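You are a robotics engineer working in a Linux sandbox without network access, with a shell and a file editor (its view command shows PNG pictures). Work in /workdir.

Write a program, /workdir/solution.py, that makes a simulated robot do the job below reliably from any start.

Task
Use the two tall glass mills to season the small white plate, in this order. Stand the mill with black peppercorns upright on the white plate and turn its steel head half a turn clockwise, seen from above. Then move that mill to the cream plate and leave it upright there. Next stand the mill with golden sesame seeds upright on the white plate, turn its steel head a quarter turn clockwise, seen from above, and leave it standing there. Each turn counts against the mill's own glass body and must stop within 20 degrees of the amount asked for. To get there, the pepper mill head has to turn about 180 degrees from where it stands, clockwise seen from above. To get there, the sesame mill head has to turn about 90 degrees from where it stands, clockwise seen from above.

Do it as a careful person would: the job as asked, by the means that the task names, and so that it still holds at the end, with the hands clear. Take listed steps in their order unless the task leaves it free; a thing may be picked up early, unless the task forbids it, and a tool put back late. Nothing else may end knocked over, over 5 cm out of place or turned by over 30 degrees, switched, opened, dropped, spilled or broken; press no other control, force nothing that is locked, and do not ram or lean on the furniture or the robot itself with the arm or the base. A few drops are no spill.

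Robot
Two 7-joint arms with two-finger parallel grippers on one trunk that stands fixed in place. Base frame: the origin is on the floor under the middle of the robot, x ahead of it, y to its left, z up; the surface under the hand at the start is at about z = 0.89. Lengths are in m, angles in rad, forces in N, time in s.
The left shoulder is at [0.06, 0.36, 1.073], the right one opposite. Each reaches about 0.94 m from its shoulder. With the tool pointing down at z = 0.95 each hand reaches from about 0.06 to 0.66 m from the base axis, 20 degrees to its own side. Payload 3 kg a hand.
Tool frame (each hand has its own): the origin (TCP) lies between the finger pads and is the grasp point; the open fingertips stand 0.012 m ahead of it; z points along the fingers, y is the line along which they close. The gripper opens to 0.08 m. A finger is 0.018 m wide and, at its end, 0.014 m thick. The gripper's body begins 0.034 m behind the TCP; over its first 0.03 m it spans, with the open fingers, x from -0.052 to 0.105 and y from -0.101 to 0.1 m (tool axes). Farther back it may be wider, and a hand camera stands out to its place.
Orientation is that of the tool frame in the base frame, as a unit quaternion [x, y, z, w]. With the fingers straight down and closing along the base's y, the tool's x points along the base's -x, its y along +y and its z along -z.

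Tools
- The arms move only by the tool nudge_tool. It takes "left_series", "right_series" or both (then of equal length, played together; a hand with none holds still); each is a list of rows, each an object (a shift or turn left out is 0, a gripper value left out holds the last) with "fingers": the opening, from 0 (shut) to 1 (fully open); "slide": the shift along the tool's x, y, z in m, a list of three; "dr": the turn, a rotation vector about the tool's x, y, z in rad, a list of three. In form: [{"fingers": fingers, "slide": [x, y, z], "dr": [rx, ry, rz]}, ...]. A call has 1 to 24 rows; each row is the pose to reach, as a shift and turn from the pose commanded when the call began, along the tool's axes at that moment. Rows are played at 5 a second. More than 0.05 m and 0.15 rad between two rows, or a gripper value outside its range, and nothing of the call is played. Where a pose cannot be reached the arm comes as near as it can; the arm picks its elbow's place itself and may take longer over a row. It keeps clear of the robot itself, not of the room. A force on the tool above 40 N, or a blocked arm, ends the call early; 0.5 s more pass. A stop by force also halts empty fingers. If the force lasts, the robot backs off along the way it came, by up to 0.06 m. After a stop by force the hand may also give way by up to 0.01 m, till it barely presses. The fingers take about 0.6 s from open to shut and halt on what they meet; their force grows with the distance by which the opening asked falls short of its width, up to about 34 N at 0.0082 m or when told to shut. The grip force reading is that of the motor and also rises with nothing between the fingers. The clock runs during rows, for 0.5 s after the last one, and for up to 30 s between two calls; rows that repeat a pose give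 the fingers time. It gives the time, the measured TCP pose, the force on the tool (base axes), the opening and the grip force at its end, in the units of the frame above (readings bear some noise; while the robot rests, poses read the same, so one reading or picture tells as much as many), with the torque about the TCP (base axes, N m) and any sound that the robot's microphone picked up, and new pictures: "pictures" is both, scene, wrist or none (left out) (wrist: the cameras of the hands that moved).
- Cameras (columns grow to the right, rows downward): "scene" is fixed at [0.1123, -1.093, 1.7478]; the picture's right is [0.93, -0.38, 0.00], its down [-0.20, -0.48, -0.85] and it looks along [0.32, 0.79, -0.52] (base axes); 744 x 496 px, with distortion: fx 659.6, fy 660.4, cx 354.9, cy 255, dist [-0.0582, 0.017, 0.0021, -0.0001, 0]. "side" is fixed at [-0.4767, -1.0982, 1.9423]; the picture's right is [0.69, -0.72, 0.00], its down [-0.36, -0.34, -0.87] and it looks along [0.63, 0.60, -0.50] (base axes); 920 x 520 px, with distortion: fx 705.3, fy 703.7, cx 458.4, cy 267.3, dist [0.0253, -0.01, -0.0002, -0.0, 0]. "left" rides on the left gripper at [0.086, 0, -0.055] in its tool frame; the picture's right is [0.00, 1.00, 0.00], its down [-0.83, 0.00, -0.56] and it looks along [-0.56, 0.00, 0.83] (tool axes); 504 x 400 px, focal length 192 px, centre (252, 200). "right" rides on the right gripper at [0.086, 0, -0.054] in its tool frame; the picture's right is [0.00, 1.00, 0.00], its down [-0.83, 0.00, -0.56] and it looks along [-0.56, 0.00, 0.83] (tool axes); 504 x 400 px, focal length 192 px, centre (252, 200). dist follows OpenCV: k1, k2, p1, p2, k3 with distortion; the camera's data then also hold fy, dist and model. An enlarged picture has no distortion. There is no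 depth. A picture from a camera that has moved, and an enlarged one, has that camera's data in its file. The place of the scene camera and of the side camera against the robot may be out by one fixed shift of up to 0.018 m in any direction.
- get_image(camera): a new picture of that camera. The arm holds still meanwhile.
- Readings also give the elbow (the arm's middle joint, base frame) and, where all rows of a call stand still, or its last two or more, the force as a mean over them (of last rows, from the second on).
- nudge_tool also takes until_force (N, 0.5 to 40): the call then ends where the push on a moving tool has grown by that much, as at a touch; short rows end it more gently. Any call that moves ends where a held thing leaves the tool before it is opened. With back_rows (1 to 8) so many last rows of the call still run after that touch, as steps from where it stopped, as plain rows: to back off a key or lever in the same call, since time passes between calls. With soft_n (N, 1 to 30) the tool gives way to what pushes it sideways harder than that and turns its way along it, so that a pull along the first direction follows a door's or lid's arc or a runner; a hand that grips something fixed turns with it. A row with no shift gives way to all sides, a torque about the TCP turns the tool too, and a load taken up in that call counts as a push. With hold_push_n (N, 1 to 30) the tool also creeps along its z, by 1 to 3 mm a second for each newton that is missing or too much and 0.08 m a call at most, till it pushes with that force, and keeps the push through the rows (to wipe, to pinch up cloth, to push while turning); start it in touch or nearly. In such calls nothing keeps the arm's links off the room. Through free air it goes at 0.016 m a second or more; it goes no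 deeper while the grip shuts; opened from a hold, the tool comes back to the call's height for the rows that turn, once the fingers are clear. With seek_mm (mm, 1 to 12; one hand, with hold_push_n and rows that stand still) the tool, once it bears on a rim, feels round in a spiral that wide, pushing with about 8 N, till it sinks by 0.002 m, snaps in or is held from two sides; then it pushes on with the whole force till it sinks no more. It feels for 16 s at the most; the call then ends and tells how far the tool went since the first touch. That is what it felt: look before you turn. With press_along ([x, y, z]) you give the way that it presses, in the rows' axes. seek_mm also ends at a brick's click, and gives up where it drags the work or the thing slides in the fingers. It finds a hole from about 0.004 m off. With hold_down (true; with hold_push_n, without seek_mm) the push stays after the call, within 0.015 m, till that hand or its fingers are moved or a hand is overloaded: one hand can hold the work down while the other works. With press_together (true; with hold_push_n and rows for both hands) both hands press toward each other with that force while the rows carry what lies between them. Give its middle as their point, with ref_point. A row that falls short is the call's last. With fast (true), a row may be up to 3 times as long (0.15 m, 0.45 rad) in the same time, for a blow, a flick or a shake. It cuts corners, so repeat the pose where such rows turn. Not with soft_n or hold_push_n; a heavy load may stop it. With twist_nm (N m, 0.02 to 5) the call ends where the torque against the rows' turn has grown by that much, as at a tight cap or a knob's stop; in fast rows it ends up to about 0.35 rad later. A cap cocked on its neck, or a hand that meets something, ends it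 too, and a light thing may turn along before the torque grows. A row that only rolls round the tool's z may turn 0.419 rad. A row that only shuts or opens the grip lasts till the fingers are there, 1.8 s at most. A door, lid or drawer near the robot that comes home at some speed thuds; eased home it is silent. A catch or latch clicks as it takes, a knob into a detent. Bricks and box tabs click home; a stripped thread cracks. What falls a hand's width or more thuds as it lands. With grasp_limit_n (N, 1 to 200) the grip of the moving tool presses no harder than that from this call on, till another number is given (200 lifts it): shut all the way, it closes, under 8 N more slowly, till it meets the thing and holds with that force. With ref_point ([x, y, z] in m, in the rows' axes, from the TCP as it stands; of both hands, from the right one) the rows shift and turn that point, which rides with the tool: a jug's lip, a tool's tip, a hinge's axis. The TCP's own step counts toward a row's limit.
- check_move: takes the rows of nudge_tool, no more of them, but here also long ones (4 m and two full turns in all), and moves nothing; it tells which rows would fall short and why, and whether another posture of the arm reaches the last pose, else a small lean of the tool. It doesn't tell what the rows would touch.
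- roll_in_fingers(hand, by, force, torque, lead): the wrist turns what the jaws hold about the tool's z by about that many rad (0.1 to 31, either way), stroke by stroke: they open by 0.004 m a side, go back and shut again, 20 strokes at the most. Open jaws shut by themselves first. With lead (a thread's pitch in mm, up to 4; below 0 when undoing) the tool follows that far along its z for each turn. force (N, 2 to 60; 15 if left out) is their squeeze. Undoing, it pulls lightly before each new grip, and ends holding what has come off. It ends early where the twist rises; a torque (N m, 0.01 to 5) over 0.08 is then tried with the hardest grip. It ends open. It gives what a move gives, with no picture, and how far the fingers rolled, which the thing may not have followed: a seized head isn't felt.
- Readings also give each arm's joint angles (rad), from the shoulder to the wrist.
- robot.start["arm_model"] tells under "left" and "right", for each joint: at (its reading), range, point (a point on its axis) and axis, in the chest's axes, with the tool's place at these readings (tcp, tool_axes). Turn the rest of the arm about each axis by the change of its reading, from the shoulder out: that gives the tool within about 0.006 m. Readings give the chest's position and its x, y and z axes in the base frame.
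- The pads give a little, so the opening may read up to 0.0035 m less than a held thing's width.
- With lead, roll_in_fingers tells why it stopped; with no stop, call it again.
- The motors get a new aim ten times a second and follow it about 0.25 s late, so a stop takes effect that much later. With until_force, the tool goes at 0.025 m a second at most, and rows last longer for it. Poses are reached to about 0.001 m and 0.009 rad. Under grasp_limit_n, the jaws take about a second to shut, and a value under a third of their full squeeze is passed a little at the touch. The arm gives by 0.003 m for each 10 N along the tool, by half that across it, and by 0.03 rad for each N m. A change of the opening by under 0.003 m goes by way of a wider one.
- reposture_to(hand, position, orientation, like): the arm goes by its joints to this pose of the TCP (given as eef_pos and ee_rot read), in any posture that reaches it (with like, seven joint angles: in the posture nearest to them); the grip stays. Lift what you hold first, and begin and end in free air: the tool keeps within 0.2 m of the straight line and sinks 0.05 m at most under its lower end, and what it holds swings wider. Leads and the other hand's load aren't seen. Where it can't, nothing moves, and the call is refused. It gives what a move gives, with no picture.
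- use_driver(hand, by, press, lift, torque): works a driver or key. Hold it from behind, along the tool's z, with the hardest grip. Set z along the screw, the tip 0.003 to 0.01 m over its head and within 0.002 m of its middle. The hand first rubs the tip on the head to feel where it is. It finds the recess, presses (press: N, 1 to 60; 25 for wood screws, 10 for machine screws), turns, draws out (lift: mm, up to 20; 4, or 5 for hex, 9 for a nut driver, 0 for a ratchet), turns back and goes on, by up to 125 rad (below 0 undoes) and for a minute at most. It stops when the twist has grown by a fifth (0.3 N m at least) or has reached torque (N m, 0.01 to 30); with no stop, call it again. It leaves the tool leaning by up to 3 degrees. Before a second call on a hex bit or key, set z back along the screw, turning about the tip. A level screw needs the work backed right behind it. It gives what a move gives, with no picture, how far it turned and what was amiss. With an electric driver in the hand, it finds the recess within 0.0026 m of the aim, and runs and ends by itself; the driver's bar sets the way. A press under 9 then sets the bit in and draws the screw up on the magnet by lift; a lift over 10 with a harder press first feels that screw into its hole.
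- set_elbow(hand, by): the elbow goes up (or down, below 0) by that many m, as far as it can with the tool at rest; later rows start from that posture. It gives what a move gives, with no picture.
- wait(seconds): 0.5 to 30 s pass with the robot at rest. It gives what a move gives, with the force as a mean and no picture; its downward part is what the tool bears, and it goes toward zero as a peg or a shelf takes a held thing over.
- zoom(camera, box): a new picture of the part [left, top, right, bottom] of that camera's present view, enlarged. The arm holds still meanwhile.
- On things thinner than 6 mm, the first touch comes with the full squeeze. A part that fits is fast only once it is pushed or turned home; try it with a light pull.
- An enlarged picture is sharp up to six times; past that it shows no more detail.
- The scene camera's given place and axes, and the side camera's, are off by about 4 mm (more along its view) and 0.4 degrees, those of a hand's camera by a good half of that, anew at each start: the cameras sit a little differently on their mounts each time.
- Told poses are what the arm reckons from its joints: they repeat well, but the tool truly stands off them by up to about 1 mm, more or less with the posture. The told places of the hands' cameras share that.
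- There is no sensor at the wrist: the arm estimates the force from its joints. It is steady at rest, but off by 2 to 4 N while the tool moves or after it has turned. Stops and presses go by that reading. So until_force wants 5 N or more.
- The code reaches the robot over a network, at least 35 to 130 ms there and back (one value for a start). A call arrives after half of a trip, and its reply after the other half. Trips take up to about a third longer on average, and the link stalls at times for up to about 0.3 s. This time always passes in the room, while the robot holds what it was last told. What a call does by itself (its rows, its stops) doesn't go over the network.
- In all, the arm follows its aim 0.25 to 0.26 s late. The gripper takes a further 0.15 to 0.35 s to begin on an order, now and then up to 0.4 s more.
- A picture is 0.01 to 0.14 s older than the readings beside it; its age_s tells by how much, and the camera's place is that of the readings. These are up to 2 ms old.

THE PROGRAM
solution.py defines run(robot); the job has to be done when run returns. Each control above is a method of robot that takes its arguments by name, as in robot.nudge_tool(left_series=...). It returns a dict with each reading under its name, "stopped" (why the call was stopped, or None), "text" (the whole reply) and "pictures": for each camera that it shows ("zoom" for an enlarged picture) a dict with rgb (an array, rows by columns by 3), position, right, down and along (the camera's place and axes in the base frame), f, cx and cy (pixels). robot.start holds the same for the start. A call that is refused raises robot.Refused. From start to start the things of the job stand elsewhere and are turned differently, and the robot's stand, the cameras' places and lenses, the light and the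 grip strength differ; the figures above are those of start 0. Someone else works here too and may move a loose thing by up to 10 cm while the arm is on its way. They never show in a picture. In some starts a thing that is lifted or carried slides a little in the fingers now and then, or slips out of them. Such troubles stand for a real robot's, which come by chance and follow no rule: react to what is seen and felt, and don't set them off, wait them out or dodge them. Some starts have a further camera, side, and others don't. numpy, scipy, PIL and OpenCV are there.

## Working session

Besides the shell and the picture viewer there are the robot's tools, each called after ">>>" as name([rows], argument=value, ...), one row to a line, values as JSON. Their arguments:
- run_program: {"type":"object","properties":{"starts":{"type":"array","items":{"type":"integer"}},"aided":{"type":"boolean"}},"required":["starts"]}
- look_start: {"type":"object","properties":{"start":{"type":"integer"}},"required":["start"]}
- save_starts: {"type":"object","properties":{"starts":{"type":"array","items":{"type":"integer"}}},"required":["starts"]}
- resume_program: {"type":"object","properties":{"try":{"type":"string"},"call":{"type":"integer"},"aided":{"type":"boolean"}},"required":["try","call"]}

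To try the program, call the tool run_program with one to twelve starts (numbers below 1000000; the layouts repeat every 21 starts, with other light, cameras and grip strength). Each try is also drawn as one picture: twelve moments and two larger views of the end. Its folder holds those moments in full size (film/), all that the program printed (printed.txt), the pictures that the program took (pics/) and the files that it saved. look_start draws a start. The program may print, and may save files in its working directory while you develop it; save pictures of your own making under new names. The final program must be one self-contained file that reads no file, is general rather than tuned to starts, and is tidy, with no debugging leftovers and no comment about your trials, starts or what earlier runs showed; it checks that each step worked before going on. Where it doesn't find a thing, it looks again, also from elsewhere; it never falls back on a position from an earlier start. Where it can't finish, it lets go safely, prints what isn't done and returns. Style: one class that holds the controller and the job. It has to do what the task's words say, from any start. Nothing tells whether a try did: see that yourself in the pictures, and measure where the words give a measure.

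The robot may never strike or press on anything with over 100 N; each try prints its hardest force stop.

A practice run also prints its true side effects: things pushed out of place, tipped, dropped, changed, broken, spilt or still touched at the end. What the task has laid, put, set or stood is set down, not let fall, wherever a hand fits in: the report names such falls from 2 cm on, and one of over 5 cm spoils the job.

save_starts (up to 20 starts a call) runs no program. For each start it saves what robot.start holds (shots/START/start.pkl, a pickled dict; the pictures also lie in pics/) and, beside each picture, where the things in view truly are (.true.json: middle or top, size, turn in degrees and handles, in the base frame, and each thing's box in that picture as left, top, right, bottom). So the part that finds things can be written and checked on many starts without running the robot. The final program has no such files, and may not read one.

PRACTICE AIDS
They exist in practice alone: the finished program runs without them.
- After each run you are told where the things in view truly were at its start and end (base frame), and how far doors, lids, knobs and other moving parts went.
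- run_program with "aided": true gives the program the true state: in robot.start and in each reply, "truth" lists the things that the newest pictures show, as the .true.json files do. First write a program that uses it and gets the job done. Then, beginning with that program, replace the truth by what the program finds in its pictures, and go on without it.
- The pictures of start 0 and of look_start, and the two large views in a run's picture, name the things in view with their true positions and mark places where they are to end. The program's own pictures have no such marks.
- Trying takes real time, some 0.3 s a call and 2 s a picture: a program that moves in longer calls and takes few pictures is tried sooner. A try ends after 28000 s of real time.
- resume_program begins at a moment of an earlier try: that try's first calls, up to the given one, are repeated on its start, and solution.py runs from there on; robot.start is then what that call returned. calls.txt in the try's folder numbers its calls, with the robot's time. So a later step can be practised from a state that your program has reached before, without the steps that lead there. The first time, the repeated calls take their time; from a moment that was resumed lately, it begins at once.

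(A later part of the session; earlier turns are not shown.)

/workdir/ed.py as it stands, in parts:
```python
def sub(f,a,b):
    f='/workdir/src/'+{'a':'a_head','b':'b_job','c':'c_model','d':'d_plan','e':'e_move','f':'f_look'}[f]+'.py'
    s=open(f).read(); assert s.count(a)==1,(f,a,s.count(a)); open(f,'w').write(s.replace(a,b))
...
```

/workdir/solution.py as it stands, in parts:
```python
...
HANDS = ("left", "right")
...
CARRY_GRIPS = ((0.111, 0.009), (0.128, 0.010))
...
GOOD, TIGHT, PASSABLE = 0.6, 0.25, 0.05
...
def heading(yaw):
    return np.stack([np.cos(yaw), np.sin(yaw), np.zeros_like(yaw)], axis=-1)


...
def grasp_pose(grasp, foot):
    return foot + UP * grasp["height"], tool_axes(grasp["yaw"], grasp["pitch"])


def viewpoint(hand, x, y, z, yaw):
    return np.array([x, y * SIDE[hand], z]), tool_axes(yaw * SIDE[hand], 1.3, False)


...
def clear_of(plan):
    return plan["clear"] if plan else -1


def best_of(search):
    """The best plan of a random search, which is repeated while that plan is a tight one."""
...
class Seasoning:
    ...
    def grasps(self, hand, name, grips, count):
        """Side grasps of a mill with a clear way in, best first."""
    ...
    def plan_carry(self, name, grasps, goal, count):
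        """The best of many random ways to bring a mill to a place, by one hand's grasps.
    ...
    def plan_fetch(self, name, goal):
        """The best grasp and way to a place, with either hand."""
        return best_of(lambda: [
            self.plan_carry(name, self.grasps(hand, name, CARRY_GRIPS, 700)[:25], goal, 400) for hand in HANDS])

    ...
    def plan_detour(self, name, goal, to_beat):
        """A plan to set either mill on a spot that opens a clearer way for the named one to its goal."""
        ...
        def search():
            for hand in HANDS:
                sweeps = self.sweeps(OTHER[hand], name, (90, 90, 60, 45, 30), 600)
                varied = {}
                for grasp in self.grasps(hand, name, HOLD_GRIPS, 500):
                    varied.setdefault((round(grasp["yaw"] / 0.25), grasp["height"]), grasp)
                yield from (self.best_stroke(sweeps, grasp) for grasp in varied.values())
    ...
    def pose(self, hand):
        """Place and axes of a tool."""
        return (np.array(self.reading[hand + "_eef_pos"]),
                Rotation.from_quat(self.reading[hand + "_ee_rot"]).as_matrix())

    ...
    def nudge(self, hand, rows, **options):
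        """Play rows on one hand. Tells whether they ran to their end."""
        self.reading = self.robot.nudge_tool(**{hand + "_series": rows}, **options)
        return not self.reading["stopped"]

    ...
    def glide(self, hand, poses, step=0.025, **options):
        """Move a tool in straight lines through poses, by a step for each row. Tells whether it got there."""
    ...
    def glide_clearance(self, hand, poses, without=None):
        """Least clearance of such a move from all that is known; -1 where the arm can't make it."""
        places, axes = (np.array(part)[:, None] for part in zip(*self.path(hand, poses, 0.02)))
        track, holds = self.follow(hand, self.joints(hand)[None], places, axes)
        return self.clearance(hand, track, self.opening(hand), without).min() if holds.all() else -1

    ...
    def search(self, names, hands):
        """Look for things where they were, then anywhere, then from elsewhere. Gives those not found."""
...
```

```bash
cd /workdir && sed -n 420,800p solution.py
```

```text
            self.let_go()
        for hand in HANDS:
            self.park(hand)

    def let_go(self):
        """Loosen the fingers and ease them down, so that they don't drag the mill by its collar, then leave."""
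        hold, self.hold = self.hold, None
        hand = hold["hand"]
        place, axes = self.pose(hand)
        self.set_fingers(hand, min(self.opening(hand) + 0.005, FULL_OPENING))
        self.glide(hand, [(place - hold["ease"] * UP, axes)], 0.002)
        self.set_fingers(hand, hold["opening"])
        self.glide(hand, [(place - hold["way_in"] * heading(hold["yaw"]), axes)])

    def turn_head(self, name, stroke, angle):
        """Turn the head in equal strokes, counting what the wrist turns while both grips hold."""
        hand, axes, holder = stroke["hand"], stroke["axes"], self.hold["hand"]
        self.set_fingers(hand, FULL_OPENING)
        if not self.travel(hand, stroke["stage"]):
            return
        stage, (neck, level) = self.pose(hand), self.pose(holder)
        head = neck + UP * (HEAD_GRIP - self.hold["height"])
        fine = (self.glide(holder, [(neck - STEADYING * UP, level)])
                and self.glide(hand, [(head - 0.045 * axes[:, 2], axes)])
                and self.glide(hand, [(head, axes)], until_force=15))
        while fine and angle - self.turned[name] > TURN_SLACK:
            left = angle - self.turned[name]
            share = min(left / np.ceil((left - TURN_SLACK) / stroke["span"]), stroke["span"])
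            fine = self.grip(hand, HEAD_WIDTHS) and self.grips(holder, BODY_WIDTHS)
            if fine:
                before = self.pose(hand)[1]
                fine = self.glide(hand, [(head, Rotation.from_rotvec(-UP * share).as_matrix() @ axes)])
                if self.grips(hand, HEAD_WIDTHS) and self.grips(holder, BODY_WIDTHS):
                    self.turned[name] -= Rotation.from_matrix(self.pose(hand)[1] @ before.T).as_rotvec()[2]
                else:
                    fine = False
            self.set_fingers(hand, FULL_OPENING)
            fine = self.glide(hand, [(head, axes)]) and fine
        self.glide(hand, [stage])

    # ---------------------------------------------------------------- arm and room model

    def build_arm(self, hand):
        """Joint axes, limits and covering balls of one arm, in its starting posture."""
        start = self.robot.start
        model = start["arm_model"][hand]
        chest, chest_axes = np.array(start["chest position"]), np.array(start["chest axes"])
        axes = unit(np.array(model["axis"]) @ chest_axes)
        arm = self.arms[hand] = {
            "at": np.array(model["at"]), "limits": np.array(model["range"]).T,
            "points": np.array(model["point"]) @ chest_axes + chest, "axes": axes,
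            "skews": np.array([np.cross(np.eye(3), axis) for axis in axes]),
            "tcp": np.array(model["tcp"]) @ chest_axes + chest,
            "tool": (np.array(model["tool_axes"]) @ chest_axes).T}
        turns, shifts = self.link_frames(hand, np.zeros(7))
        balls = []
        for link, x, y, z, radius in ARM_BALLS:
            upright = arm["points"][1] + (x, -SIDE[hand] * y, z)
            balls.append((link, (upright - shifts[link]) @ turns[link], radius, "arm", 0))
        for part, shapes, jaws in (("palm", PALM_BALLS, [0]), ("camera", CAMERA_BALLS, [0]),
                                   ("finger", FINGER_BALLS, [-1, 1])):
            for x, y, z, radius in shapes:
                balls += [(7, arm["tcp"] + arm["tool"] @ (x, y * (jaw or 1), z), radius, part, jaw)
                          for jaw in jaws]
        for key, values in zip(("links", "centres", "radii", "parts", "jaws"), zip(*balls)):
            arm[key] = np.array(values)
        arm["wanted"] = np.array([WANTED_GAP[part] for part in arm["parts"]])

    def link_frames(self, hand, joints):
        """How each link is turned and shifted from the starting posture, for any batch of joints."""
        arm = self.arms[hand]
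        angle = (joints - arm["at"])[..., None, None]
        skews = arm["skews"]
        steps = np.eye(3) + np.sin(angle) * skews + (1 - np.cos(angle)) * (skews @ skews)
        turns = np.empty(joints.shape[:-1] + (8, 3, 3))
        shifts = np.zeros(joints.shape[:-1] + (8, 3))
        turns[..., 0, :, :] = np.eye(3)
        for i, point in enumerate(arm["points"]):
            before = turns[..., i, :, :]
            after = turns[..., i + 1, :, :] = before @ steps[..., i, :, :]
            shifts[..., i + 1, :] = shifts[..., i, :] + (before - after) @ point
        return turns, shifts

    def tool_pose(self, hand, joints):
        arm = self.arms[hand]
        turns, shifts = self.link_frames(hand, joints)
        return turns[..., 7, :, :] @ arm["tcp"] + shifts[..., 7, :], turns[..., 7, :, :] @ arm["tool"]

    def solve(self, hand, joints, place, axes, rounds=3):
        """Reach tool poses by the least joint motion, as the robot does. Gives joints and success."""
        arm = self.arms[hand]
        low, high = arm["limits"] + [[0.05], [-0.05]]
        for left in range(rounds, -1, -1):
            turns, shifts = self.link_frames(hand, joints)
            tcp = turns[:, 7] @ arm["tcp"] + shifts[:, 7]
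            tool = turns[:, 7] @ arm["tool"]
            twist = 0.5 * np.cross(tool, axes, axis=-2).sum(-1)
            error = np.concatenate([place - tcp, twist], axis=1)
            if not left:
                break
            pivots = np.einsum("nkij,kj->nki", turns[:, :7], arm["points"]) + shifts[:, :7]
            spins = np.einsum("nkij,kj->nki", turns[:, :7], arm["axes"])
            effect = np.concatenate([np.cross(spins, tcp[:, None] - pivots), spins], axis=2)
            normal = effect.transpose(0, 2, 1) @ effect + 2e-5 * np.eye(6)
            step = (effect @ np.linalg.solve(normal, error[..., None]))[..., 0]
            step /= np.maximum(1, np.abs(step).max(1, keepdims=True) / 0.35)
            joints = np.clip(joints + step, low, high)
        reached = (np.abs(error).max(1) < 5e-4) & ((tool * axes).sum((1, 2)) > 2)
        inside = ((joints > low) & (joints < high)).all(1)
        elbow_bent, wrist_unfolded = joints[:, 3] > 0.6, joints[:, 5] < 2.5
        return joints, reached & inside & elbow_bent & wrist_unfolded

    def follow(self, hand, joints, places, axes):
        """Predict the joints along paths of tool poses (steps by paths), and where they hold."""
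        track, holds, fine = [], [], np.ones(len(joints), bool)
        for place, turn in zip(places, np.broadcast_to(axes, places.shape + (3,))):
            joints, reached = self.solve(hand, joints, place, turn)
            fine = fine & reached
            track.append(joints)
            holds.append(fine)
        return np.array(track), np.array(holds)

    def postures(self, hand, places, axes):
        """One posture for each tool pose, with a random elbow and wrist."""
        count = len(places)
        ahead = places - self.arms[hand]["points"][1]
        swivel = self.random.uniform(-0.5, 1.1, count)
        seeds = np.zeros((8, count, 7))
        seeds[..., 0] = -SIDE[hand] * np.arctan2(ahead[:, 1], ahead[:, 0]) - swivel
        seeds[..., 1:4] = np.stack([np.full(count, 0.3), swivel, np.full(count, 1.9)], axis=1)
        seeds[..., 4:] = self.random.uniform([-2.7, 0.2, -3.4], [2.7, 1.7, 1.9], (8, count, 3))
        likeness = (self.tool_pose(hand, seeds)[1] * axes).sum((-1, -2))
        joints, reached = self.solve(hand, seeds[likeness.argmax(0), np.arange(count)], places, axes, 25)
        return joints, reached & (np.abs(joints[:, [0, 2]]) < 1.9).all(1) & (np.abs(joints[:, 1]) < 1.6)

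    def balls(self, hand, joints, opening):
        """Centres of an arm's balls."""
        arm = self.arms[hand]
        turns, shifts = self.link_frames(hand, joints)
        centres = np.empty(joints.shape[:-1] + arm["centres"].shape)
        for link in range(8):
            own = arm["links"] == link
            centres[..., own, :] = (arm["centres"][own] @ np.swapaxes(turns[..., link, :, :], -1, -2)
                                    + shifts[..., link, None, :])
        half = turns[..., 7, :, :] @ arm["tool"][:, 1] * np.asarray(opening)[..., None] / 2
        return (centres + arm["jaws"][:, None] * half[..., None, :]).astype(np.float32)

    def obstacles(self, without=None):
        """Boxes and posts of the room, the plates and the mills, in the base frame."""
        x, y = self.sink
        boxes = np.array(ROOM_BOXES) + (x, x, y, y, COUNTER, COUNTER)
        posts = list(np.array(ROOM_POSTS) + (x, y, 0, COUNTER, COUNTER))
        for name, (x, y, _) in self.plates.items():
            posts.append((x, y, PLATE_RADIUS[name], COUNTER, COUNTER + PLATE_RIM))
        for name, (x, y, z) in self.mills.items():
            if name != without:
                posts += [(x, y, radius, z + low, z + high) for radius, low, high in MILL_SHAPE]
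        return boxes.astype(np.float32), np.array(posts, np.float32)

    def room_clearance(self, hand, centres, without=None):
        """Least clearance of an arm from the room, the mast and its own shoulder."""
        arm = self.arms[hand]
        boxes, posts = self.obstacles(without)
        x, y, z = np.ascontiguousarray(np.moveaxis(centres, -1, 0))
        nearest = np.full(x.shape, np.inf, np.float32)
        for x0, x1, y0, y1, z0, z1 in boxes:
            nearest = np.minimum(nearest, (x - x.clip(x0, x1)) ** 2 + (y - y.clip(y0, y1)) ** 2
                                 + (z - z.clip(z0, z1)) ** 2)
        for x0, y0, radius, z0, z1 in posts:
            level = np.maximum(np.sqrt((x - x0) ** 2 + (y - y0) ** 2) - radius, 0)
            nearest = np.minimum(nearest, level ** 2 + (z - z.clip(z0, z1)) ** 2)
        room = ((np.sqrt(nearest) - arm["radii"]) / arm["wanted"]).min(-1)
        mast, inner, outer = np.array(MAST_BALLS), arm["links"] <= 2, arm["links"] >= 5
        own = np.minimum(
            self.gap(centres, arm["radii"], mast[:, :3], mast[:, 3]),
            self.gap(centres[..., outer, :], arm["radii"][outer],
                     centres[..., inner, :], arm["radii"][inner]))
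        return np.minimum(room, own / WANTED_GAP["arm"])

    @staticmethod
    def gap(centres, radii, others, other_radii):
        """Least gap between two sets of balls."""
        others = others.astype(np.float32)
        squares = ((centres ** 2).sum(-1)[..., :, None] + (others ** 2).sum(-1)[..., None, :]
                   - 2 * centres @ np.swapaxes(others, -1, -2))
        reach = (radii[:, None] + other_radii).astype(np.float32)
        return (np.sqrt(np.maximum(squares, 0)) - reach).min((-1, -2))

    def arms_clearance(self, hand, centres, others):
        """Least clearance between the two arms; the grippers may come closer than the links."""
        arm = self.arms[hand]
        padded = arm["radii"] + np.where(arm["parts"] == "arm", 0.01, 0)
        return self.gap(centres, padded, others, padded) / WANTED_GAP["camera"]

    def clearance(self, hand, joints, opening, without=None):
        """Least clearance of postures from everything, the other arm standing as it does; 1 at most."""
        centres = self.balls(hand, joints, opening)
        other = OTHER[hand]
        others = self.balls(other, self.joints(other), self.opening(other))
        return np.minimum(self.room_clearance(hand, centres, without),
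                          self.arms_clearance(hand, centres, others)).clip(None, 1)

    def mill_gaps(self, name, feet, lift=0):
        """Level gaps between a mill at these places and each obstacle that is at its height."""
        boxes, posts = self.obstacles(name)
        boxes = boxes[1:]
        x, y, z = np.moveaxis(feet, -1, 0)[..., None]
        level = np.concatenate([
            np.hypot(x - x.clip(boxes[:, 0], boxes[:, 1]), y - y.clip(boxes[:, 2], boxes[:, 3])),
            np.hypot(x - posts[:, 0], y - posts[:, 1]) - posts[:, 2]], axis=-1) - MILL_RADIUS
        bottoms, tops = np.concatenate([boxes[:, 4:], posts[:, 3:]]).T
        return np.where((z - lift < tops) & (z + MILL_HEIGHT > bottoms - 0.008), level, 1)

    def mill_clearance(self, name, feet, lift):
        """Least clearance of a carried mill along paths (steps by paths); it may start out tight."""
        clear = self.mill_gaps(name, feet, lift) / WANTED_GAP["mill"]
        clear += (1 - clear[0]).clip(0) * np.exp(-(apart(feet, feet[0]) / 0.08) ** 2)[..., None]
        return clear.min((0, 2)).clip(None, 1)

    # ---------------------------------------------------------------- planning

    def grasps(self, hand, name, grips, count):
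        """Side grasps of a mill with a clear way in, best first."""
        foot, random = self.mills[name], self.random
        yaw = np.where(random.random(count) < 0.5, random.normal(0, 0.25, count),
                       -SIDE[hand] * random.uniform(-1.2, 1.9, count))
        rank = random.integers(len(grips), size=count)
        height, lift = np.array(grips)[rank].T
        pitch = random.choice(np.radians([-6, -3, 0, 3, 6]), count)
        opening = random.choice([FULL_OPENING, 0.066, 0.054], count)
        axes, tcp = tool_axes(yaw, pitch), foot + UP * height[:, None]
        joints, reached = self.postures(hand, tcp, axes)
        keep = np.flatnonzero(reached)
        keep = keep[self.clearance(hand, joints[keep], opening[keep], name) > PASSABLE]
        way_in = ((foot[0] - self.sink[0] + 0.1) / np.cos(yaw).clip(0.5)).clip(0.1, 0.26)
        back = tcp - heading(yaw) * way_in[:, None]
        way = spread([tcp, tcp + UP * lift[:, None], tcp, back, back + 0.04 * UP], (1, 1, 12, 1))[:, keep]
        track, holds = self.follow(hand, joints[keep], way, axes[keep])
        clear = self.clearance(hand, track, opening[keep], name).min(0)
        low, high = self.arms[hand]["limits"]
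        slack = np.minimum(track - low, high - track).min((0, 2)).clip(None, 0.3)
        found = []
        for k, i in enumerate(keep):
            if holds[-1, k] and clear[k] > PASSABLE:
                cost = (0.06 * rank[i] + 4 * (FULL_OPENING - opening[i])
                        + 0.3 * abs(pitch[i]) + 0.3 * (0.3 - slack[k]) + 0.2 * max(0, 1.1 - joints[i, 3]))
                found.append({
                    "hand": hand, "yaw": yaw[i], "pitch": pitch[i], "height": height[i], "lift": lift[i],
                    "opening": opening[i], "joints": joints[i], "way_in": way_in[i], "stage": track[-1, k],
                    "clear": clear[k], "cost": cost})
        return sorted(found, key=lambda grasp: grasp["cost"] - grasp["clear"])

    def plan_carry(self, name, grasps, goal, count):
        """The best of many random ways to bring a mill to a place, by one hand's grasps.

        A way has rows of the foot's x, y, z and the tool's yaw. It may skim the
        counter until it is out from under the utensils, and ends over the goal.
        """
        if not grasps:
            return None
        hand, foot, random = grasps[0]["hand"], self.mills[name], self.random
        pick = random.integers(len(grasps), size=count)
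        yaw, pitch, height, lift, joints, clear, cost = (
            np.array([grasp[key] for grasp in grasps])[pick]
            for key in ("yaw", "pitch", "height", "lift", "joints", "clear", "cost"))
        high = COUNTER + PLATE_RIM + lift + 0.002
        skim = (random.random(count) < 0.5) & (foot[2] < COUNTER + 0.003)
        swerve = random.normal(0, 0.6, count) * random.integers(2, size=count)
        draw = random.uniform(0.03, 0.24, count) * (skim | (random.random(count) < 0.7))
        out = foot - heading(yaw + swerve) * draw[:, None]
        bend = (out + goal) / 2 + random.normal(0, 0.07, (count, 3)) * random.integers(2, size=(count, 1))
        last_yaw = yaw + random.normal(0, 0.6, count) * (random.random(count) < 0.85)
        first_z = np.where(skim, foot[2] + lift, high)
        corners = np.empty((7, count, 4))
        for corner, place, z, turn in zip(
                corners, (foot, foot, out, out, bend, goal, goal),
                (foot[2], first_z, first_z, high, high, high, goal[2]),
                (yaw, yaw, yaw, yaw, (yaw + last_yaw) / 2, last_yaw, last_yaw)):
            corner[:, :2], corner[:, 2], corner[:, 3] = place[..., :2], z, turn
        way = spread(corners, (1, 12, 1, 9, 9, 1))
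        clear = np.minimum(clear, self.mill_clearance(name, way[:-1, :, :3], lift[:, None]))
        cost = cost + 0.3 * apart(corners[1:], corners[:-1]).sum(0) + 0.03 * (abs(last_yaw - yaw) + skim)
        withdrawn = corners[-1].copy()
        withdrawn[:, :3] -= WAY_OUT * heading(last_yaw)
        way = np.concatenate([way, spread([corners[-1], withdrawn], [3])])
        keep = np.flatnonzero(clear > PASSABLE)
        track, holds = self.follow(hand, joints[keep], way[:, keep, :3] + UP * height[keep, None],
                                   tool_axes(way[:, keep, 3], pitch[keep]))
        keep, track = keep[holds[-1]], track[:, holds[-1]]
        if not len(keep):
            return None
        clear = np.minimum(clear[keep], self.clearance(hand, track, 0.045, name).min(0))
        low, top = self.arms[hand]["limits"]
        slack = np.minimum(track - low, top - track).min((0, 2)).clip(None, 0.3)
        merit = clear - cost[keep] + 0.4 * slack
        best = merit.argmax()
        if clear[best] <= PASSABLE:
            return None
        corners = corners[:-1, keep[best]]
        legs = np.ceil((np.abs(np.diff(corners, axis=0)) / (0.12, 0.12, 0.12, 1)).max(1) - 0.01).astype(int)
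        return {"grasp": grasps[pick[keep[best]]], "way": list(spread(corners, legs)),
                "clear": clear[best], "merit": merit[best]}

    def plan_onward(self, goal):
        """The best way to a place with the present hold."""
        grasp = dict(self.hold, joints=self.joints(self.hold["hand"]), clear=1.0)
        return best_of(lambda: [self.plan_carry(grasp["name"], [grasp], goal, 300)])

    def plan_fetch(self, name, goal):
        """The best grasp and way to a place, with either hand."""
        return best_of(lambda: [
            self.plan_carry(name, self.grasps(hand, name, CARRY_GRIPS, 700)[:25], goal, 400) for hand in HANDS])

    def free_spots(self, name):
        """Random places on the counter where a mill would stand well apart from everything."""
        spots = self.random.uniform((-0.35, 0.1, COUNTER), (0.05, 0.75, COUNTER), (300, 3)) + (*self.sink, 0)
        return spots[self.mill_gaps(name, spots).min(-1) > 0.04]

    def plan_detour(self, name, goal, to_beat):
        """A plan to set either mill on a spot that opens a clearer way for the named one to its goal."""
        best = None
        for mover in (OTHER[name], name):
            home = self.mills[mover]
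            if mover != name and home[2] > COUNTER:
                continue
            for spot in sorted(self.free_spots(mover)[:8], key=lambda spot: apart(spot, home)):
                self.mills[mover] = spot
                onward = self.plan_fetch(name, goal)
                self.mills[mover] = home
                plan = clear_of(onward) > to_beat and self.plan_fetch(mover, spot)
                if clear_of(plan) > to_beat:
                    best, to_beat = dict(plan, name=mover, spot=spot), min(onward["clear"], plan["clear"])
                    if to_beat > GOOD:
                        return best
        return best

    def sweeps(self, hand, name, pitches, count):
        """Clockwise strokes around a mill's head that clear the room, each with its way in."""
        random = self.random
        yaw, pitch = random.uniform(-np.pi, np.pi, count), random.choice(np.radians(pitches), count)
        camera_up = random.random(count) < 0.5
        tcp = np.tile(self.mills[name] + UP * HEAD_GRIP, (count, 1))
        axes = tool_axes(yaw - np.radians(np.arange(0, 91, 7.5))[:, None], pitch, camera_up)
        joints, reached = self.postures(hand, tcp, axes[0])
        keep = np.flatnonzero(reached)
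        keep = keep[self.room_clearance(hand, self.balls(hand, joints[keep], FULL_OPENING), name) > PASSABLE]
        joints, tcp, axes = joints[keep], tcp[keep], axes[:, keep]
        way_in, enters = self.follow(hand, joints, spread([tcp, tcp - 0.08 * axes[0, ..., 2]], [4]), axes[0])
        stroke, holds = self.follow(hand, joints, np.tile(tcp, (len(axes), 1, 1)), axes)
        track = np.concatenate([way_in[::-1], stroke])
        centres = self.balls(hand, track, FULL_OPENING)
        clear = np.where(np.concatenate([enters, holds]), self.room_clearance(hand, centres, name), 0)
        keep = clear[:7].min(0) > PASSABLE
        cost = 0.02 * np.abs(track[0] - self.joints(hand)).sum(-1)
        return {"hand": hand, "stage": track[0, keep], "axes": axes[0, keep],
                "centres": centres[:, keep], "clear": clear[:, keep], "cost": cost[keep]}

    def best_stroke(self, sweeps, grasp):
        """The best stroke beside the hand that holds the glass: clear first, then long."""
        hand = sweeps["hand"]
        if not len(sweeps["cost"]):
            return None
        holder = self.balls(grasp["hand"], grasp["joints"], 0.045)
        clear = np.minimum(sweeps["clear"], self.arms_clearance(hand, sweeps["centres"], holder))
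        clear = np.minimum.accumulate(clear.clip(None, grasp["clear"]))[6:]
        spans = np.arange(15, 91, 7.5)
        merit = clear - grasp["cost"] - sweeps["cost"] - 0.08 * np.ceil(90 / spans)[:, None]
        step, best = np.unravel_index(merit.argmax(), merit.shape)
        if clear[step, best] <= PASSABLE:
            return None
        return {"hand": hand, "grasp": grasp, "stage": sweeps["stage"][best], "axes": sweeps["axes"][best],
                "span": np.radians(spans[step]), "clear": clear[step, best], "merit": merit[step, best]}

    def plan_turn(self, name):
        """A grasp of a standing mill's glass, and the other hand's stroke at its head."""
        def search():
            for hand in HANDS:
                sweeps = self.sweeps(OTHER[hand], name, (90, 90, 60, 45, 30), 600)
                varied = {}
                for grasp in self.grasps(hand, name, HOLD_GRIPS, 500):
                    varied.setdefault((round(grasp["yaw"] / 0.25), grasp["height"]), grasp)
```

```bash
cd /workdir && sed -n 800,1140p solution.py; awk 'length>110{print FILENAME": "FNR": "length}' solution.py; python -m pyflakes solution.py 2>&1 | head; cat build.py ed.py
```

```text
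                    varied.setdefault((round(grasp["yaw"] / 0.25), grasp["height"]), grasp)
                yield from (self.best_stroke(sweeps, grasp) for grasp in varied.values())
        return best_of(search)

    def plan_route(self, hand, goal):
        """Postures that lead through free air to a posture, by growing two trees toward each other."""
        start, opening = self.joints(hand), self.opening(hand)
        ends = np.array([start, goal])
        at_ends = self.clearance(hand, ends, opening)

        def line(a, b):
            points = spread([a, b], [int(np.abs(b - a).max() / 0.03) + 1])
            from_ends = np.abs(points[:, None] - ends).max(-1)
            needed = (at_ends - 0.1 + 2 * from_ends).min(1).clip(None, 0.99)
            blocked = self.clearance(hand, points, opening) < needed
            return points[:blocked.argmax()] if blocked.any() else points, not blocked.any()

        def grow(tree, toward):
            nearest = min(tree, key=lambda branch: np.linalg.norm(branch[-1] - toward))
            points, arrived = line(nearest[-1], toward)
            if len(points):
                tree.append(nearest + [points[-1 if arrived else len(points) // 2]])
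            return arrived

        low, high = self.arms[hand]["limits"]
        low, high = np.maximum(ends.min(0) - 0.7, low + 0.1), np.minimum(ends.max(0) + 0.7, high - 0.1)
        low[3], high[5] = max(low[3], 0.7), min(high[5], 2.5)
        trees = [[start]], [[goal]]
        for turn in range(600):
            one, two = trees[turn % 2], trees[1 - turn % 2]
            if turn:
                grow(one, self.random.uniform(low, high))
            if grow(two, one[-1][-1]):
                break
        else:
            return None
        route = trees[0][-1] + trees[1][-1][-2::-1]
        for _ in range(4):
            points, route = [route[0], *spread(route, [6] * len(route))], [route[-1]]
            while len(points) > 1:
                skip = next((i for i, point in enumerate(points[:-2]) if line(route[-1], point)[1]), -2)
                route.append(points[skip])
                points = points[:skip + 1]
        return route

    # ---------------------------------------------------------------- motion

    def pose(self, hand):
        """Place and axes of a tool."""
        return (np.array(self.reading[hand + "_eef_pos"]),
                Rotation.from_quat(self.reading[hand + "_ee_rot"]).as_matrix())

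    def joints(self, hand):
        return np.array(self.reading[hand + "_joint angles"])

    def opening(self, hand):
        return self.reading[hand + "_width"]

    def nudge(self, hand, rows, **options):
        """Play rows on one hand. Tells whether they ran to their end."""
        self.reading = self.robot.nudge_tool(**{hand + "_series": rows}, **options)
        return not self.reading["stopped"]

    def set_fingers(self, hand, opening):
        if abs(self.opening(hand) - opening) > 0.002:
            self.nudge(hand, [{"fingers": float(opening / FULL_OPENING)}] * 2)

    def grip(self, hand, widths):
        self.set_fingers(hand, 0.0)
        return self.grips(hand, widths)

    def grips(self, hand, widths):
        """Whether the fingers press on something of such a width; a slack grip gets a moment to take."""
        if self.reading[hand + "_grasp_force"] < 5:
            self.reading = self.robot.wait(seconds=0.5)
        return widths[0] < self.opening(hand) < widths[1] and self.reading[hand + "_grasp_force"] > 5

    def path(self, hand, poses, step):
        """Closely spaced tool poses in straight lines from the present one through these."""
        corners = [self.pose(hand), *poses]
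        return [pose for start, end in zip(corners, poses) for pose in between(start, end, step)]

    def glide(self, hand, poses, step=0.025, **options):
        """Move a tool in straight lines through poses, by a step for each row. Tells whether it got there."""
        path = self.path(hand, poses, step)
        for first in range(0, len(path), 24):
            (place, axes), part = self.pose(hand), path[first:first + 24]
            rows = [{"slide": ((goal - place) @ axes).tolist(),
                     "dr": Rotation.from_matrix(axes.T @ goal_axes).as_rotvec().tolist()}
                    for goal, goal_axes in part]
            if not self.nudge(hand, rows, **options) or np.linalg.norm(self.pose(hand)[0] - part[-1][0]) > 0.006:
                return False
        return True

    def glide_clearance(self, hand, poses, without=None):
        """Least clearance of such a move from all that is known; -1 where the arm can't make it."""
        places, axes = (np.array(part)[:, None] for part in zip(*self.path(hand, poses, 0.02)))
        track, holds = self.follow(hand, self.joints(hand)[None], places, axes)
        return self.clearance(hand, track, self.opening(hand), without).min() if holds.all() else -1

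    def travel(self, hand, goal):
        """Go through free air to a posture. Tells whether the arm got there."""
        route = self.plan_route(hand, goal)
        if route is None:
            return False
        for joints in spread(route, (np.abs(np.diff(route, axis=0)).max(1) / 0.9).astype(int) + 1):
            place, axes = self.tool_pose(hand, joints)
            try:
                self.reading = self.robot.reposture_to(
                    hand=hand, position=place.tolist(), like=joints.tolist(),
                    orientation=Rotation.from_matrix(axes).as_quat().tolist())
            except self.robot.Refused:
                return False
            planned, reached = self.balls(hand, np.array([joints, self.joints(hand)]), 0)
            if self.reading["stopped"] or np.abs(reached - planned).max() > 0.02:
                return False
        return True

    def park(self, hand):
        for _ in range(TRIES):
            if np.abs(self.joints(hand) - self.rest[hand]).max() < 0.15 or self.travel(hand, self.rest[hand]):
                return
        raise RuntimeError(f"the {hand} arm finds no way back")

    # ---------------------------------------------------------------- pictures

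    def build_mount(self, hand):
        """A hand camera's place and axes in the tool frame, and the counter's tone as it sees it."""
        picture = self.robot.start["pictures"][hand]
        place, axes = self.pose(hand)
        middle = lattice(np.array([0.53, -0.05, COUNTER]), (0.17, 0.3), 0.01)
        self.mounts[hand] = dict(
            picture, position=(picture["position"] - place) @ axes, sideways=0.0,
            counter=np.nanmedian(sample(picture, tones(picture["rgb"]), middle[None])[0], axis=0),
            **{key: picture[key] @ axes for key in ("right", "down", "along")})

    def centre_mount(self, hand):
        """Measure how far a camera sits to the side: the open fingers are each other's mirror image."""
        mount, pad = self.mounts[hand], np.array([0, 0.048, -0.003])
        lasting = np.min([np.hypot(*np.gradient(cv2.GaussianBlur(tones(view["rgb"])[..., 0], (0, 0), 1)))
                          for view in (mount, self.snap(hand, True))], axis=0).clip(0, 0.1)
        column, row = project(mount, pad).astype(int)
        match = cv2.matchTemplate(lasting[row - 38:row + 38, ::-1][:, column - 55:column + 55].copy(),
                                  lasting[row - 35:row + 35, column - 30:column + 30], cv2.TM_CCOEFF_NORMED)
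        if match.max() > 0.45:
            depth = (pad - mount["position"]) @ mount["along"]
            mount["sideways"] = (match.max(0).argmax() - 25) / 2 * depth / mount["f"]

    def snap(self, hand, whole):
        """A view from a hand: the whole picture, or one enlarged around the known things."""
        mount = self.mounts[hand]
        place, axes = self.pose(hand)
        size = mount["rgb"].shape[1::-1]
        box = np.array([(0, 0), size])
        if not whole:
            camera = dict(mount, position=place + axes @ mount["position"],
                          **{key: axes @ mount[key] for key in ("right", "down", "along")})
            near = np.vstack([lattice(0, (0.16, 0.16), 0.16), MILL_HEIGHT * UP])
            pixels = project(camera, np.vstack([thing + near for thing in self.places().values()]))
            box = np.clip([pixels.min(0), pixels.max(0)], [[0], [60]], size - np.array([[60], [0]]))
        reply = self.robot.zoom(camera=hand, box=box.astype(int).ravel().tolist())
        return self.prepare(hand, reply["pictures"]["zoom"])

    def prepare(self, hand, picture):
        """Add a picture's tones against the counter's, with the robot's own parts blanked out."""
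        mount = self.mounts[hand]
        view = dict(picture, position=picture["position"] + mount["sideways"] * np.array(picture["right"]))
        outlines = []
        for owner, arm in self.arms.items():
            centres = self.balls(owner, self.joints(owner), self.opening(owner))
            for centre, radius in zip(centres, arm["radii"] + 0.004):
                ray = centre - view["position"]
                if ray @ view["along"] > radius:
                    across = np.linalg.svd(ray[None])[2][1:] / np.sqrt(radius ** -2 - 1 / (ray @ ray))
                    outlines.append(centre + CIRCLE[::4, :2] @ across)
        view["tones"] = tones(picture["rgb"]) - mount["counter"]
        view["tones"][covered(view, outlines)] = np.nan
        return view

    def top_view(self, view, height):
        """A view's tones on the grid at a height above the counter, with the mills blanked out."""
        hidden = covered(view, mill_outlines(self.mills.values()))
        return sample(view, np.where(hidden[..., None], np.nan, view["tones"]), GRID + height * UP)

    @staticmethod
    def match_outline(top, outline, normals, least_seen):
        """How well a top view's edges follow an outline, for each cell of the grid.

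        The normals point to the paler side. If less than the least share of
        the outline is in sight, that counts against the match.
        """
        cells = np.round(outline[:, :2] / CELL).astype(int)
        pad, (rows, columns) = np.abs(cells).max(), GRID.shape[:2]
        along_x, along_y = np.gradient(cv2.GaussianBlur(top @ PALENESS, (3, 3), 0.9))
        slope = np.pad(np.nan_to_num(along_x + 1j * along_y), pad).astype(np.complex64)
        direction = slope / np.hypot(np.abs(slope), EDGE_NOISE)
        signed, unsigned, sight = direction * np.abs(direction), direction ** 2, np.float32(slope != 0)
        fit = seen = 0
        for (i, j), (x, y, _) in zip(cells + pad, normals):
            window, back = np.s_[i:i + rows, j:j + columns], complex(x, -y)
            fit = fit + (signed[window] * back + unsigned[window] * back ** 2).real / 2
            seen = seen + sight[window]
        return fit / np.maximum(seen, least_seen * len(cells))

    def find_sink(self, view):
        """The sink's far left corner, from the strong edges of its sides and of the counter's front."""
        sides = [(-far, 0, 0, 0, 1, 0) for far in np.linspace(0.04, SINK_DEPTH - 0.04, 20)]
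        sides += [(x, -far, 0, paler, 0, 0) for far in np.linspace(0.04, 0.2, 10)
                  for x, paler in ((0, 1), (-SINK_DEPTH, -1))]
        sides += [(-SINK_FROM_EDGE, y, 0, 1, 0, 0) for y in np.linspace(0, 0.5, 10)]
        fit = self.match_outline(0.3 * self.top_view(view, 0), *np.hsplit(np.array(sides), 2), 0.65)
        return peak(GRID, fit)[:2] if fit.max() > 0.68 else None

    def in_range(self, places, near):
        """Whether places are on the free part of the counter, and near a place if one is given."""
        x, y = np.moveaxis(places[..., :2] - self.sink, -1, 0)
        free = (x > -SINK_FROM_EDGE) & (x < 0.19) & (y > 0) & (y < 0.84)
        return free if near is None else free & (apart(places, near) < 0.14)

    def find_plate(self, view, name, near):
        """A plate's floor, from its rim; its tone tells the cream plate from the white one."""
        radius, top = PLATE_RADIUS[name], self.top_view(view, PLATE_RIM)
        fit = self.match_outline(top, radius * CIRCLE, -CIRCLE, 0.4) * self.in_range(GRID, near)
        while fit.max() > 0.56:
            middle = peak(GRID, fit)
            yellowness = top[apart(GRID, middle) < radius, 2]
            if (np.nanmedian(yellowness) > 0.045) == (name == "cream"):
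                return middle + PLATE_FLOOR * UP
            fit[apart(GRID, middle) < 0.05] = 0
        return None

    def find_mill(self, view, name, near):
        """An upright mill's foot, from the outline of its filling. Less will do where it is expected."""
        brightness, redness, yellowness = np.moveaxis(cv2.GaussianBlur(view["tones"], (3, 3), 0.8), -1, 0)
        if name == "pepper":
            likeness = ramp(brightness, -1.0, -1.6) * ramp(redness, -0.3, -0.1) * ramp(yellowness, 0.5, 0.35)
        else:
            likeness = ramp(yellowness - 0.7 * redness, 0.09, 0.23) * ramp(redness, -0.2, 0)
        others = [foot for other, foot in self.mills.items() if other != name]
        likeness[covered(view, mill_outlines(others)) & (likeness < 0.5)] = np.nan
        feet = self.grounded(GRID[::3, ::3][self.in_range(GRID[::3, ::3], near)])
        scores = self.match_filling(view, likeness, feet, 0.008)
        foot = peak(feet, scores)
        if scores.max() < (0.62 if near is not None and apart(foot, near) < 0.012 else 0.75):
            return None
        feet = self.grounded(lattice(foot, (0.014, 0.014), 0.001))
        scores = self.match_filling(view, likeness, feet, 0.005)
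        return self.grounded(peak(feet, scores)) if scores.max() > 0.45 else None

    @staticmethod
    def match_filling(view, likeness, feet, margin):
        """The contrast across the filling's sides and its bottom, for mills at these places."""
        outline = [(height, side, 0) for height in np.linspace(0.02, 0.08, 5) for side in (-1, 1)]
        outline += [(FILL_BOTTOM, turn, -1) for turn in np.linspace(-0.65, 0.65, 10)]
        heights, turns, ends = np.repeat(outline, 2, axis=0).T
        gaps = np.tile([margin - 0.003, margin], len(outline))
        inner, outer = (sample(view, likeness, around(
            view, feet, FILL_RADIUS - FILL_TAPER * heights + gap, heights + ends * gap / 2, turns))
            for gap in (-gaps, gaps))
        contrast = (inner - outer).reshape(len(feet), 2, -1)
        return (np.nan_to_num(contrast).mean(2) / np.isfinite(contrast).mean(2).clip(0.5)).mean(1)

    # ---------------------------------------------------------------- keeping track of things

    def look(self, *hands, anywhere=False):
        """Update the places of the things that these hands' cameras show, and give their names."""
        found = set()
        for hand in sorted(hands, reverse=True):
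            view = self.snap(hand, anywhere)
            if self.sink is None:
                self.sink = self.find_sink(view)
            for name in THINGS:
                if self.sink is not None and not self.holds(name):
                    find = self.find_mill if name in MILLS else self.find_plate
                    place = find(view, name, None if anywhere else self.places()[name])
                    if place is not None:
                        self.record(name, place, view["position"])
                        found.add(name)
        return found

    def record(self, name, place, eye):
        """Merge a sighting with those from other viewpoints, or start afresh if the thing has moved."""
        places, sightings = self.mills if name in MILLS else self.plates, self.sightings[name]
        ray, key = place - eye, tuple(eye.round(1))
        across = np.eye(3) - np.outer(ray, ray) / (ray @ ray)
        weight = across[:2, :2] / (0.0007 + 0.004 * np.linalg.norm(ray)) ** 2
        change = (place - (sightings[key][1] if key in sightings else places.get(name, place)))[:2]
        if change @ weight @ change > (8 if key in sightings else 25):
            sightings.clear()
        sightings[key] = weight, place
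        merged = np.linalg.solve(sum(weight for weight, _ in sightings.values()),
                                 sum(weight @ seen[:2] for weight, seen in sightings.values()))
        places[name] = np.append(merged, place[2])

    def search(self, names, hands):
        """Look for things where they were, then anywhere, then from elsewhere. Gives those not found."""
        missing = set(names)
        if len(self.places()) == len(THINGS):
            missing -= self.look(*hands)
        if missing:
            missing -= self.look(*hands, anywhere=True)
        for elsewhere in VIEWPOINTS[1:]:
            for hand in hands:
                if missing and (self.sink is None or self.glide_clearance(hand, [viewpoint(hand, *elsewhere)]) > GOOD):
                    back = self.pose(hand)
                    self.glide(hand, [viewpoint(hand, *elsewhere)], 0.04)
                    missing -= self.look(hand, anywhere=True)
                    self.glide(hand, [back], 0.04)
        return missing

    def locate(self):
        missing = self.search(THINGS, HANDS)
        if missing:
            raise RuntimeError("cannot find " + ", ".join(
                f"the {name} mill standing" if name in MILLS else f"the {name} plate" for name in missing))

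    def places(self):
        return {**self.mills, **self.plates}

    def holds(self, name):
        return self.hold is not None and self.hold["name"] == name

    def moved_since(self, places):
        return any(apart(place, places[name]) > 0.015
                   for name, place in self.places().items() if not self.holds(name))

    def over_rim(self, foot):
        return any(0.025 < apart(foot, floor) < PLATE_RADIUS[name] + MILL_RADIUS + 0.005
                   for name, floor in self.plates.items())

    def grounded(self, feet):
        """The same places at the height of the counter or of the plate below them."""
        plates = sum(apart(feet, floor) < PLATE_RADIUS[name] for name, floor in self.plates.items())
        return feet + UP * (COUNTER + PLATE_FLOOR * (plates > 0) - feet[..., 2])[..., None]


def run(robot):
    Seasoning(robot).run()
solution.py: 288: 116
solution.py: 309: 112
solution.py: 341: 117
solution.py: 425: 112
solution.py: 731: 112
solution.py: 890: 113
solution.py: 1103: 119
python3.13: No module named pyflakes
import sys,glob
s=''.join(open(f).read() for f in sorted(glob.glob('/workdir/src/*.py')))
if len(sys.argv)>1: s+=open('/workdir/'+sys.argv[1]).read()
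else: s=''.join(l for l in s.splitlines(True) if not l.rstrip().endswith('# DEV'))
compile(s,'solution.py','exec'); open('/workdir/solution.py','w').write(s); print(len(s.splitlines()),'lines')
def sub(f,a,b):
    f='/workdir/src/'+{'a':'a_head','b':'b_job','c':'c_model','d':'d_plan','e':'e_move','f':'f_look'}[f]+'.py'
    s=open(f).read(); assert s.count(a)==1,(f,a,s.count(a)); open(f,'w').write(s.replace(a,b))
def meth(f,name,new):
    """replace a whole method"""
    import re
    f='/workdir/src/'+{'a':'a_head','b':'b_job','c':'c_model','d':'d_plan','e':'e_move','f':'f_look'}[f]+'.py'
    s=open(f).read(); m=re.search(r'    def %s\(.*?\n(?=\n    [^ ]|\n\Z|\Z)'%name,s,re.S); assert m,name
    open(f,'w').write(s[:m.start()]+new+s[m.end()+(0 if new else 1):])
```

```bash
cd /workdir && export OMP_NUM_THREADS=1 && for n in 288 309 341 425 731 890 1103; do sed -n "${n}p" solution.py; done; grep -n "DEV" src/*.py | head -40
python - <<'E'
import ast,re
s=open('solution.py').read()
t=ast.parse(s)
names=[n.name for n in ast.walk(t) if isinstance(n,ast.FunctionDef)]
for n in t.body:
    if isinstance(n,ast.Assign):
        for tg in n.targets:
            names+= [x.id for x in ast.walk(tg) if isinstance(x,ast.Name)]
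for n in names:
    c=len(re.findall(r'\b'+n+r'\b',s))
    if c<2: print('unused',n)
for f in ast.walk(t):
    if isinstance(f,ast.FunctionDef):
        st={x.id for x in ast.walk(f) if isinstance(x,ast.Name) and isinstance(x.ctx,ast.Store)}|{a.arg for a in f.args.args}
        ld={x.id for x in ast.walk(f) if isinstance(x,ast.Name) and isinstance(x.ctx,ast.Load)}
        if st-ld-{'_'}: print(f.name, st-ld-{'_'})
E
```

```text
                detour = clear_of(plan) < TIGHT and self.plan_detour(name, self.plates[plate], clear_of(plan) + 0.2)
        raise RuntimeError(f"the {name} mill's head turned by only {np.degrees(self.turned[name]):.0f} degrees")
            pose, last = (grasp_pose(grasp, self.mills[name] - far * heading(grasp["yaw"])) for far in (distance, 0))
        """Loosen the fingers and ease them down, so that they don't drag the mill by its collar, then leave."""
            self.plan_carry(name, self.grasps(hand, name, CARRY_GRIPS, 700)[:25], goal, 400) for hand in HANDS])
            if not self.nudge(hand, rows, **options) or np.linalg.norm(self.pose(hand)[0] - part[-1][0]) > 0.006:
                if missing and (self.sink is None or self.glide_clearance(hand, [viewpoint(hand, *elsewhere)]) > GOOD):
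src/f_look.py:88:        self.q = [fit.max(), fit[apart(GRID, peak(GRID, fit)) > 0.03].max()]  # DEV
src/f_look.py:101:        self.q = [fit.max(), 0]  # DEV
src/f_look.py:105:            self.q = [fit.max(), fit[apart(GRID, middle) > 0.03].max(), np.nanmedian(yellowness)]  # DEV
src/f_look.py:123:        self.q = [scores.max(), scores[apart(feet, foot) > 0.04].max()]  # DEV
src/f_look.py:128:        self.q += [scores.max()]  # DEV
unused __init__
```

```bash
cd /workdir && export OMP_NUM_THREADS=1 && python - <<'E'
from ed import sub
sub('b','''                plan = self.plan_fetch(name, self.plates[plate])
                detour = clear_of(plan) < TIGHT and self.plan_detour(name, self.plates[plate], clear_of(plan) + 0.2)
''','''                goal = self.plates[plate]
                plan = self.plan_fetch(name, goal)
                detour = clear_of(plan) < TIGHT and self.plan_detour(name, goal, clear_of(plan) + 0.2)
''')
sub('b','''        raise RuntimeError(f"the {name} mill's head turned by only {np.degrees(self.turned[name]):.0f} degrees")
''','''        degrees = np.degrees(self.turned[name])
        raise RuntimeError(f"the {name} mill's head turned by only {degrees:.0f} degrees")
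''')
sub('b','''            pose, last = (grasp_pose(grasp, self.mills[name] - far * heading(grasp["yaw"])) for far in (distance, 0))
''','''            pose = grasp_pose(grasp, self.mills[name] - distance * heading(grasp["yaw"]))
            last = grasp_pose(grasp, self.mills[name])
''')
sub('b','''        """Loosen the fingers and ease them down, so that they don't drag the mill by its collar, then leave."""
''','''        """Loosen the fingers and ease them down, so that they don't drag the mill's collar, then leave."""
''')
sub('d','''        return best_of(lambda: [
            self.plan_carry(name, self.grasps(hand, name, CARRY_GRIPS, 700)[:25], goal, 400) for hand in HANDS])
''','''        return best_of(lambda: [self.plan_carry(name, self.grasps(hand, name, CARRY_GRIPS, 700)[:25], goal, 400)
                                for hand in HANDS])
'''.replace('''        return best_of(lambda: [self.plan_carry(name, self.grasps(hand, name, CARRY_GRIPS, 700)[:25], goal, 400)
                                for hand in HANDS])
''','''        def search():
            for hand in HANDS:
                yield self.plan_carry(name, self.grasps(hand, name, CARRY_GRIPS, 700)[:25], goal, 400)
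        return best_of(search)
'''))
sub('e','''            if not self.nudge(hand, rows, **options) or np.linalg.norm(self.pose(hand)[0] - part[-1][0]) > 0.006:
''','''            played = self.nudge(hand, rows, **options)
            if not played or np.linalg.norm(self.pose(hand)[0] - part[-1][0]) > 0.006:
''')
sub('f','''                if missing and (self.sink is None or self.glide_clearance(hand, [viewpoint(hand, *elsewhere)]) > GOOD):
                    back = self.pose(hand)
                    self.glide(hand, [viewpoint(hand, *elsewhere)], 0.04)
''','''                there, back = viewpoint(hand, *elsewhere), self.pose(hand)
                if missing and (self.sink is None or self.glide_clearance(hand, [there]) > GOOD):
                    self.glide(hand, [there], 0.04)
''')
E
python build.py && awk 'length>110{print FILENAME": "FNR": "length}' solution.py; diff final_v1.py solution.py; cp solution.py final_v2.py
```

```text
1143 lines
287,288c287,289
<                 plan = self.plan_fetch(name, self.plates[plate])
<                 detour = clear_of(plan) < TIGHT and self.plan_detour(name, self.plates[plate], clear_of(plan) + 0.2)
---
>                 goal = self.plates[plate]
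>                 plan = self.plan_fetch(name, goal)
>                 detour = clear_of(plan) < TIGHT and self.plan_detour(name, goal, clear_of(plan) + 0.2)
309c310,311
<         raise RuntimeError(f"the {name} mill's head turned by only {np.degrees(self.turned[name]):.0f} degrees")
---
>         degrees = np.degrees(self.turned[name])
>         raise RuntimeError(f"the {name} mill's head turned by only {degrees:.0f} degrees")
341c343,344
<             pose, last = (grasp_pose(grasp, self.mills[name] - far * heading(grasp["yaw"])) for far in (distance, 0))
---
>             pose = grasp_pose(grasp, self.mills[name] - distance * heading(grasp["yaw"]))
>             last = grasp_pose(grasp, self.mills[name])
425c428
<         """Loosen the fingers and ease them down, so that they don't drag the mill by its collar, then leave."""
---
>         """Loosen the fingers and ease them down, so that they don't drag the mill's collar, then leave."""
730,731c733,736
<         return best_of(lambda: [
<             self.plan_carry(name, self.grasps(hand, name, CARRY_GRIPS, 700)[:25], goal, 400) for hand in HANDS])
---
>         def search():
>             for hand in HANDS:
>                 yield self.plan_carry(name, self.grasps(hand, name, CARRY_GRIPS, 700)[:25], goal, 400)
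>         return best_of(search)
890c895,896
<             if not self.nudge(hand, rows, **options) or np.linalg.norm(self.pose(hand)[0] - part[-1][0]) > 0.006:
---
>             played = self.nudge(hand, rows, **options)
>             if not played or np.linalg.norm(self.pose(hand)[0] - part[-1][0]) > 0.006:
1103,1105c1109,1111
<                 if missing and (self.sink is None or self.glide_clearance(hand, [viewpoint(hand, *elsewhere)]) > GOOD):
<                     back = self.pose(hand)
<                     self.glide(hand, [viewpoint(hand, *elsewhere)], 0.04)
---
>                 there, back = viewpoint(hand, *elsewhere), self.pose(hand)
>                 if missing and (self.sink is None or self.glide_clearance(hand, [there]) > GOOD):
>                     self.glide(hand, [there], 0.04)
```

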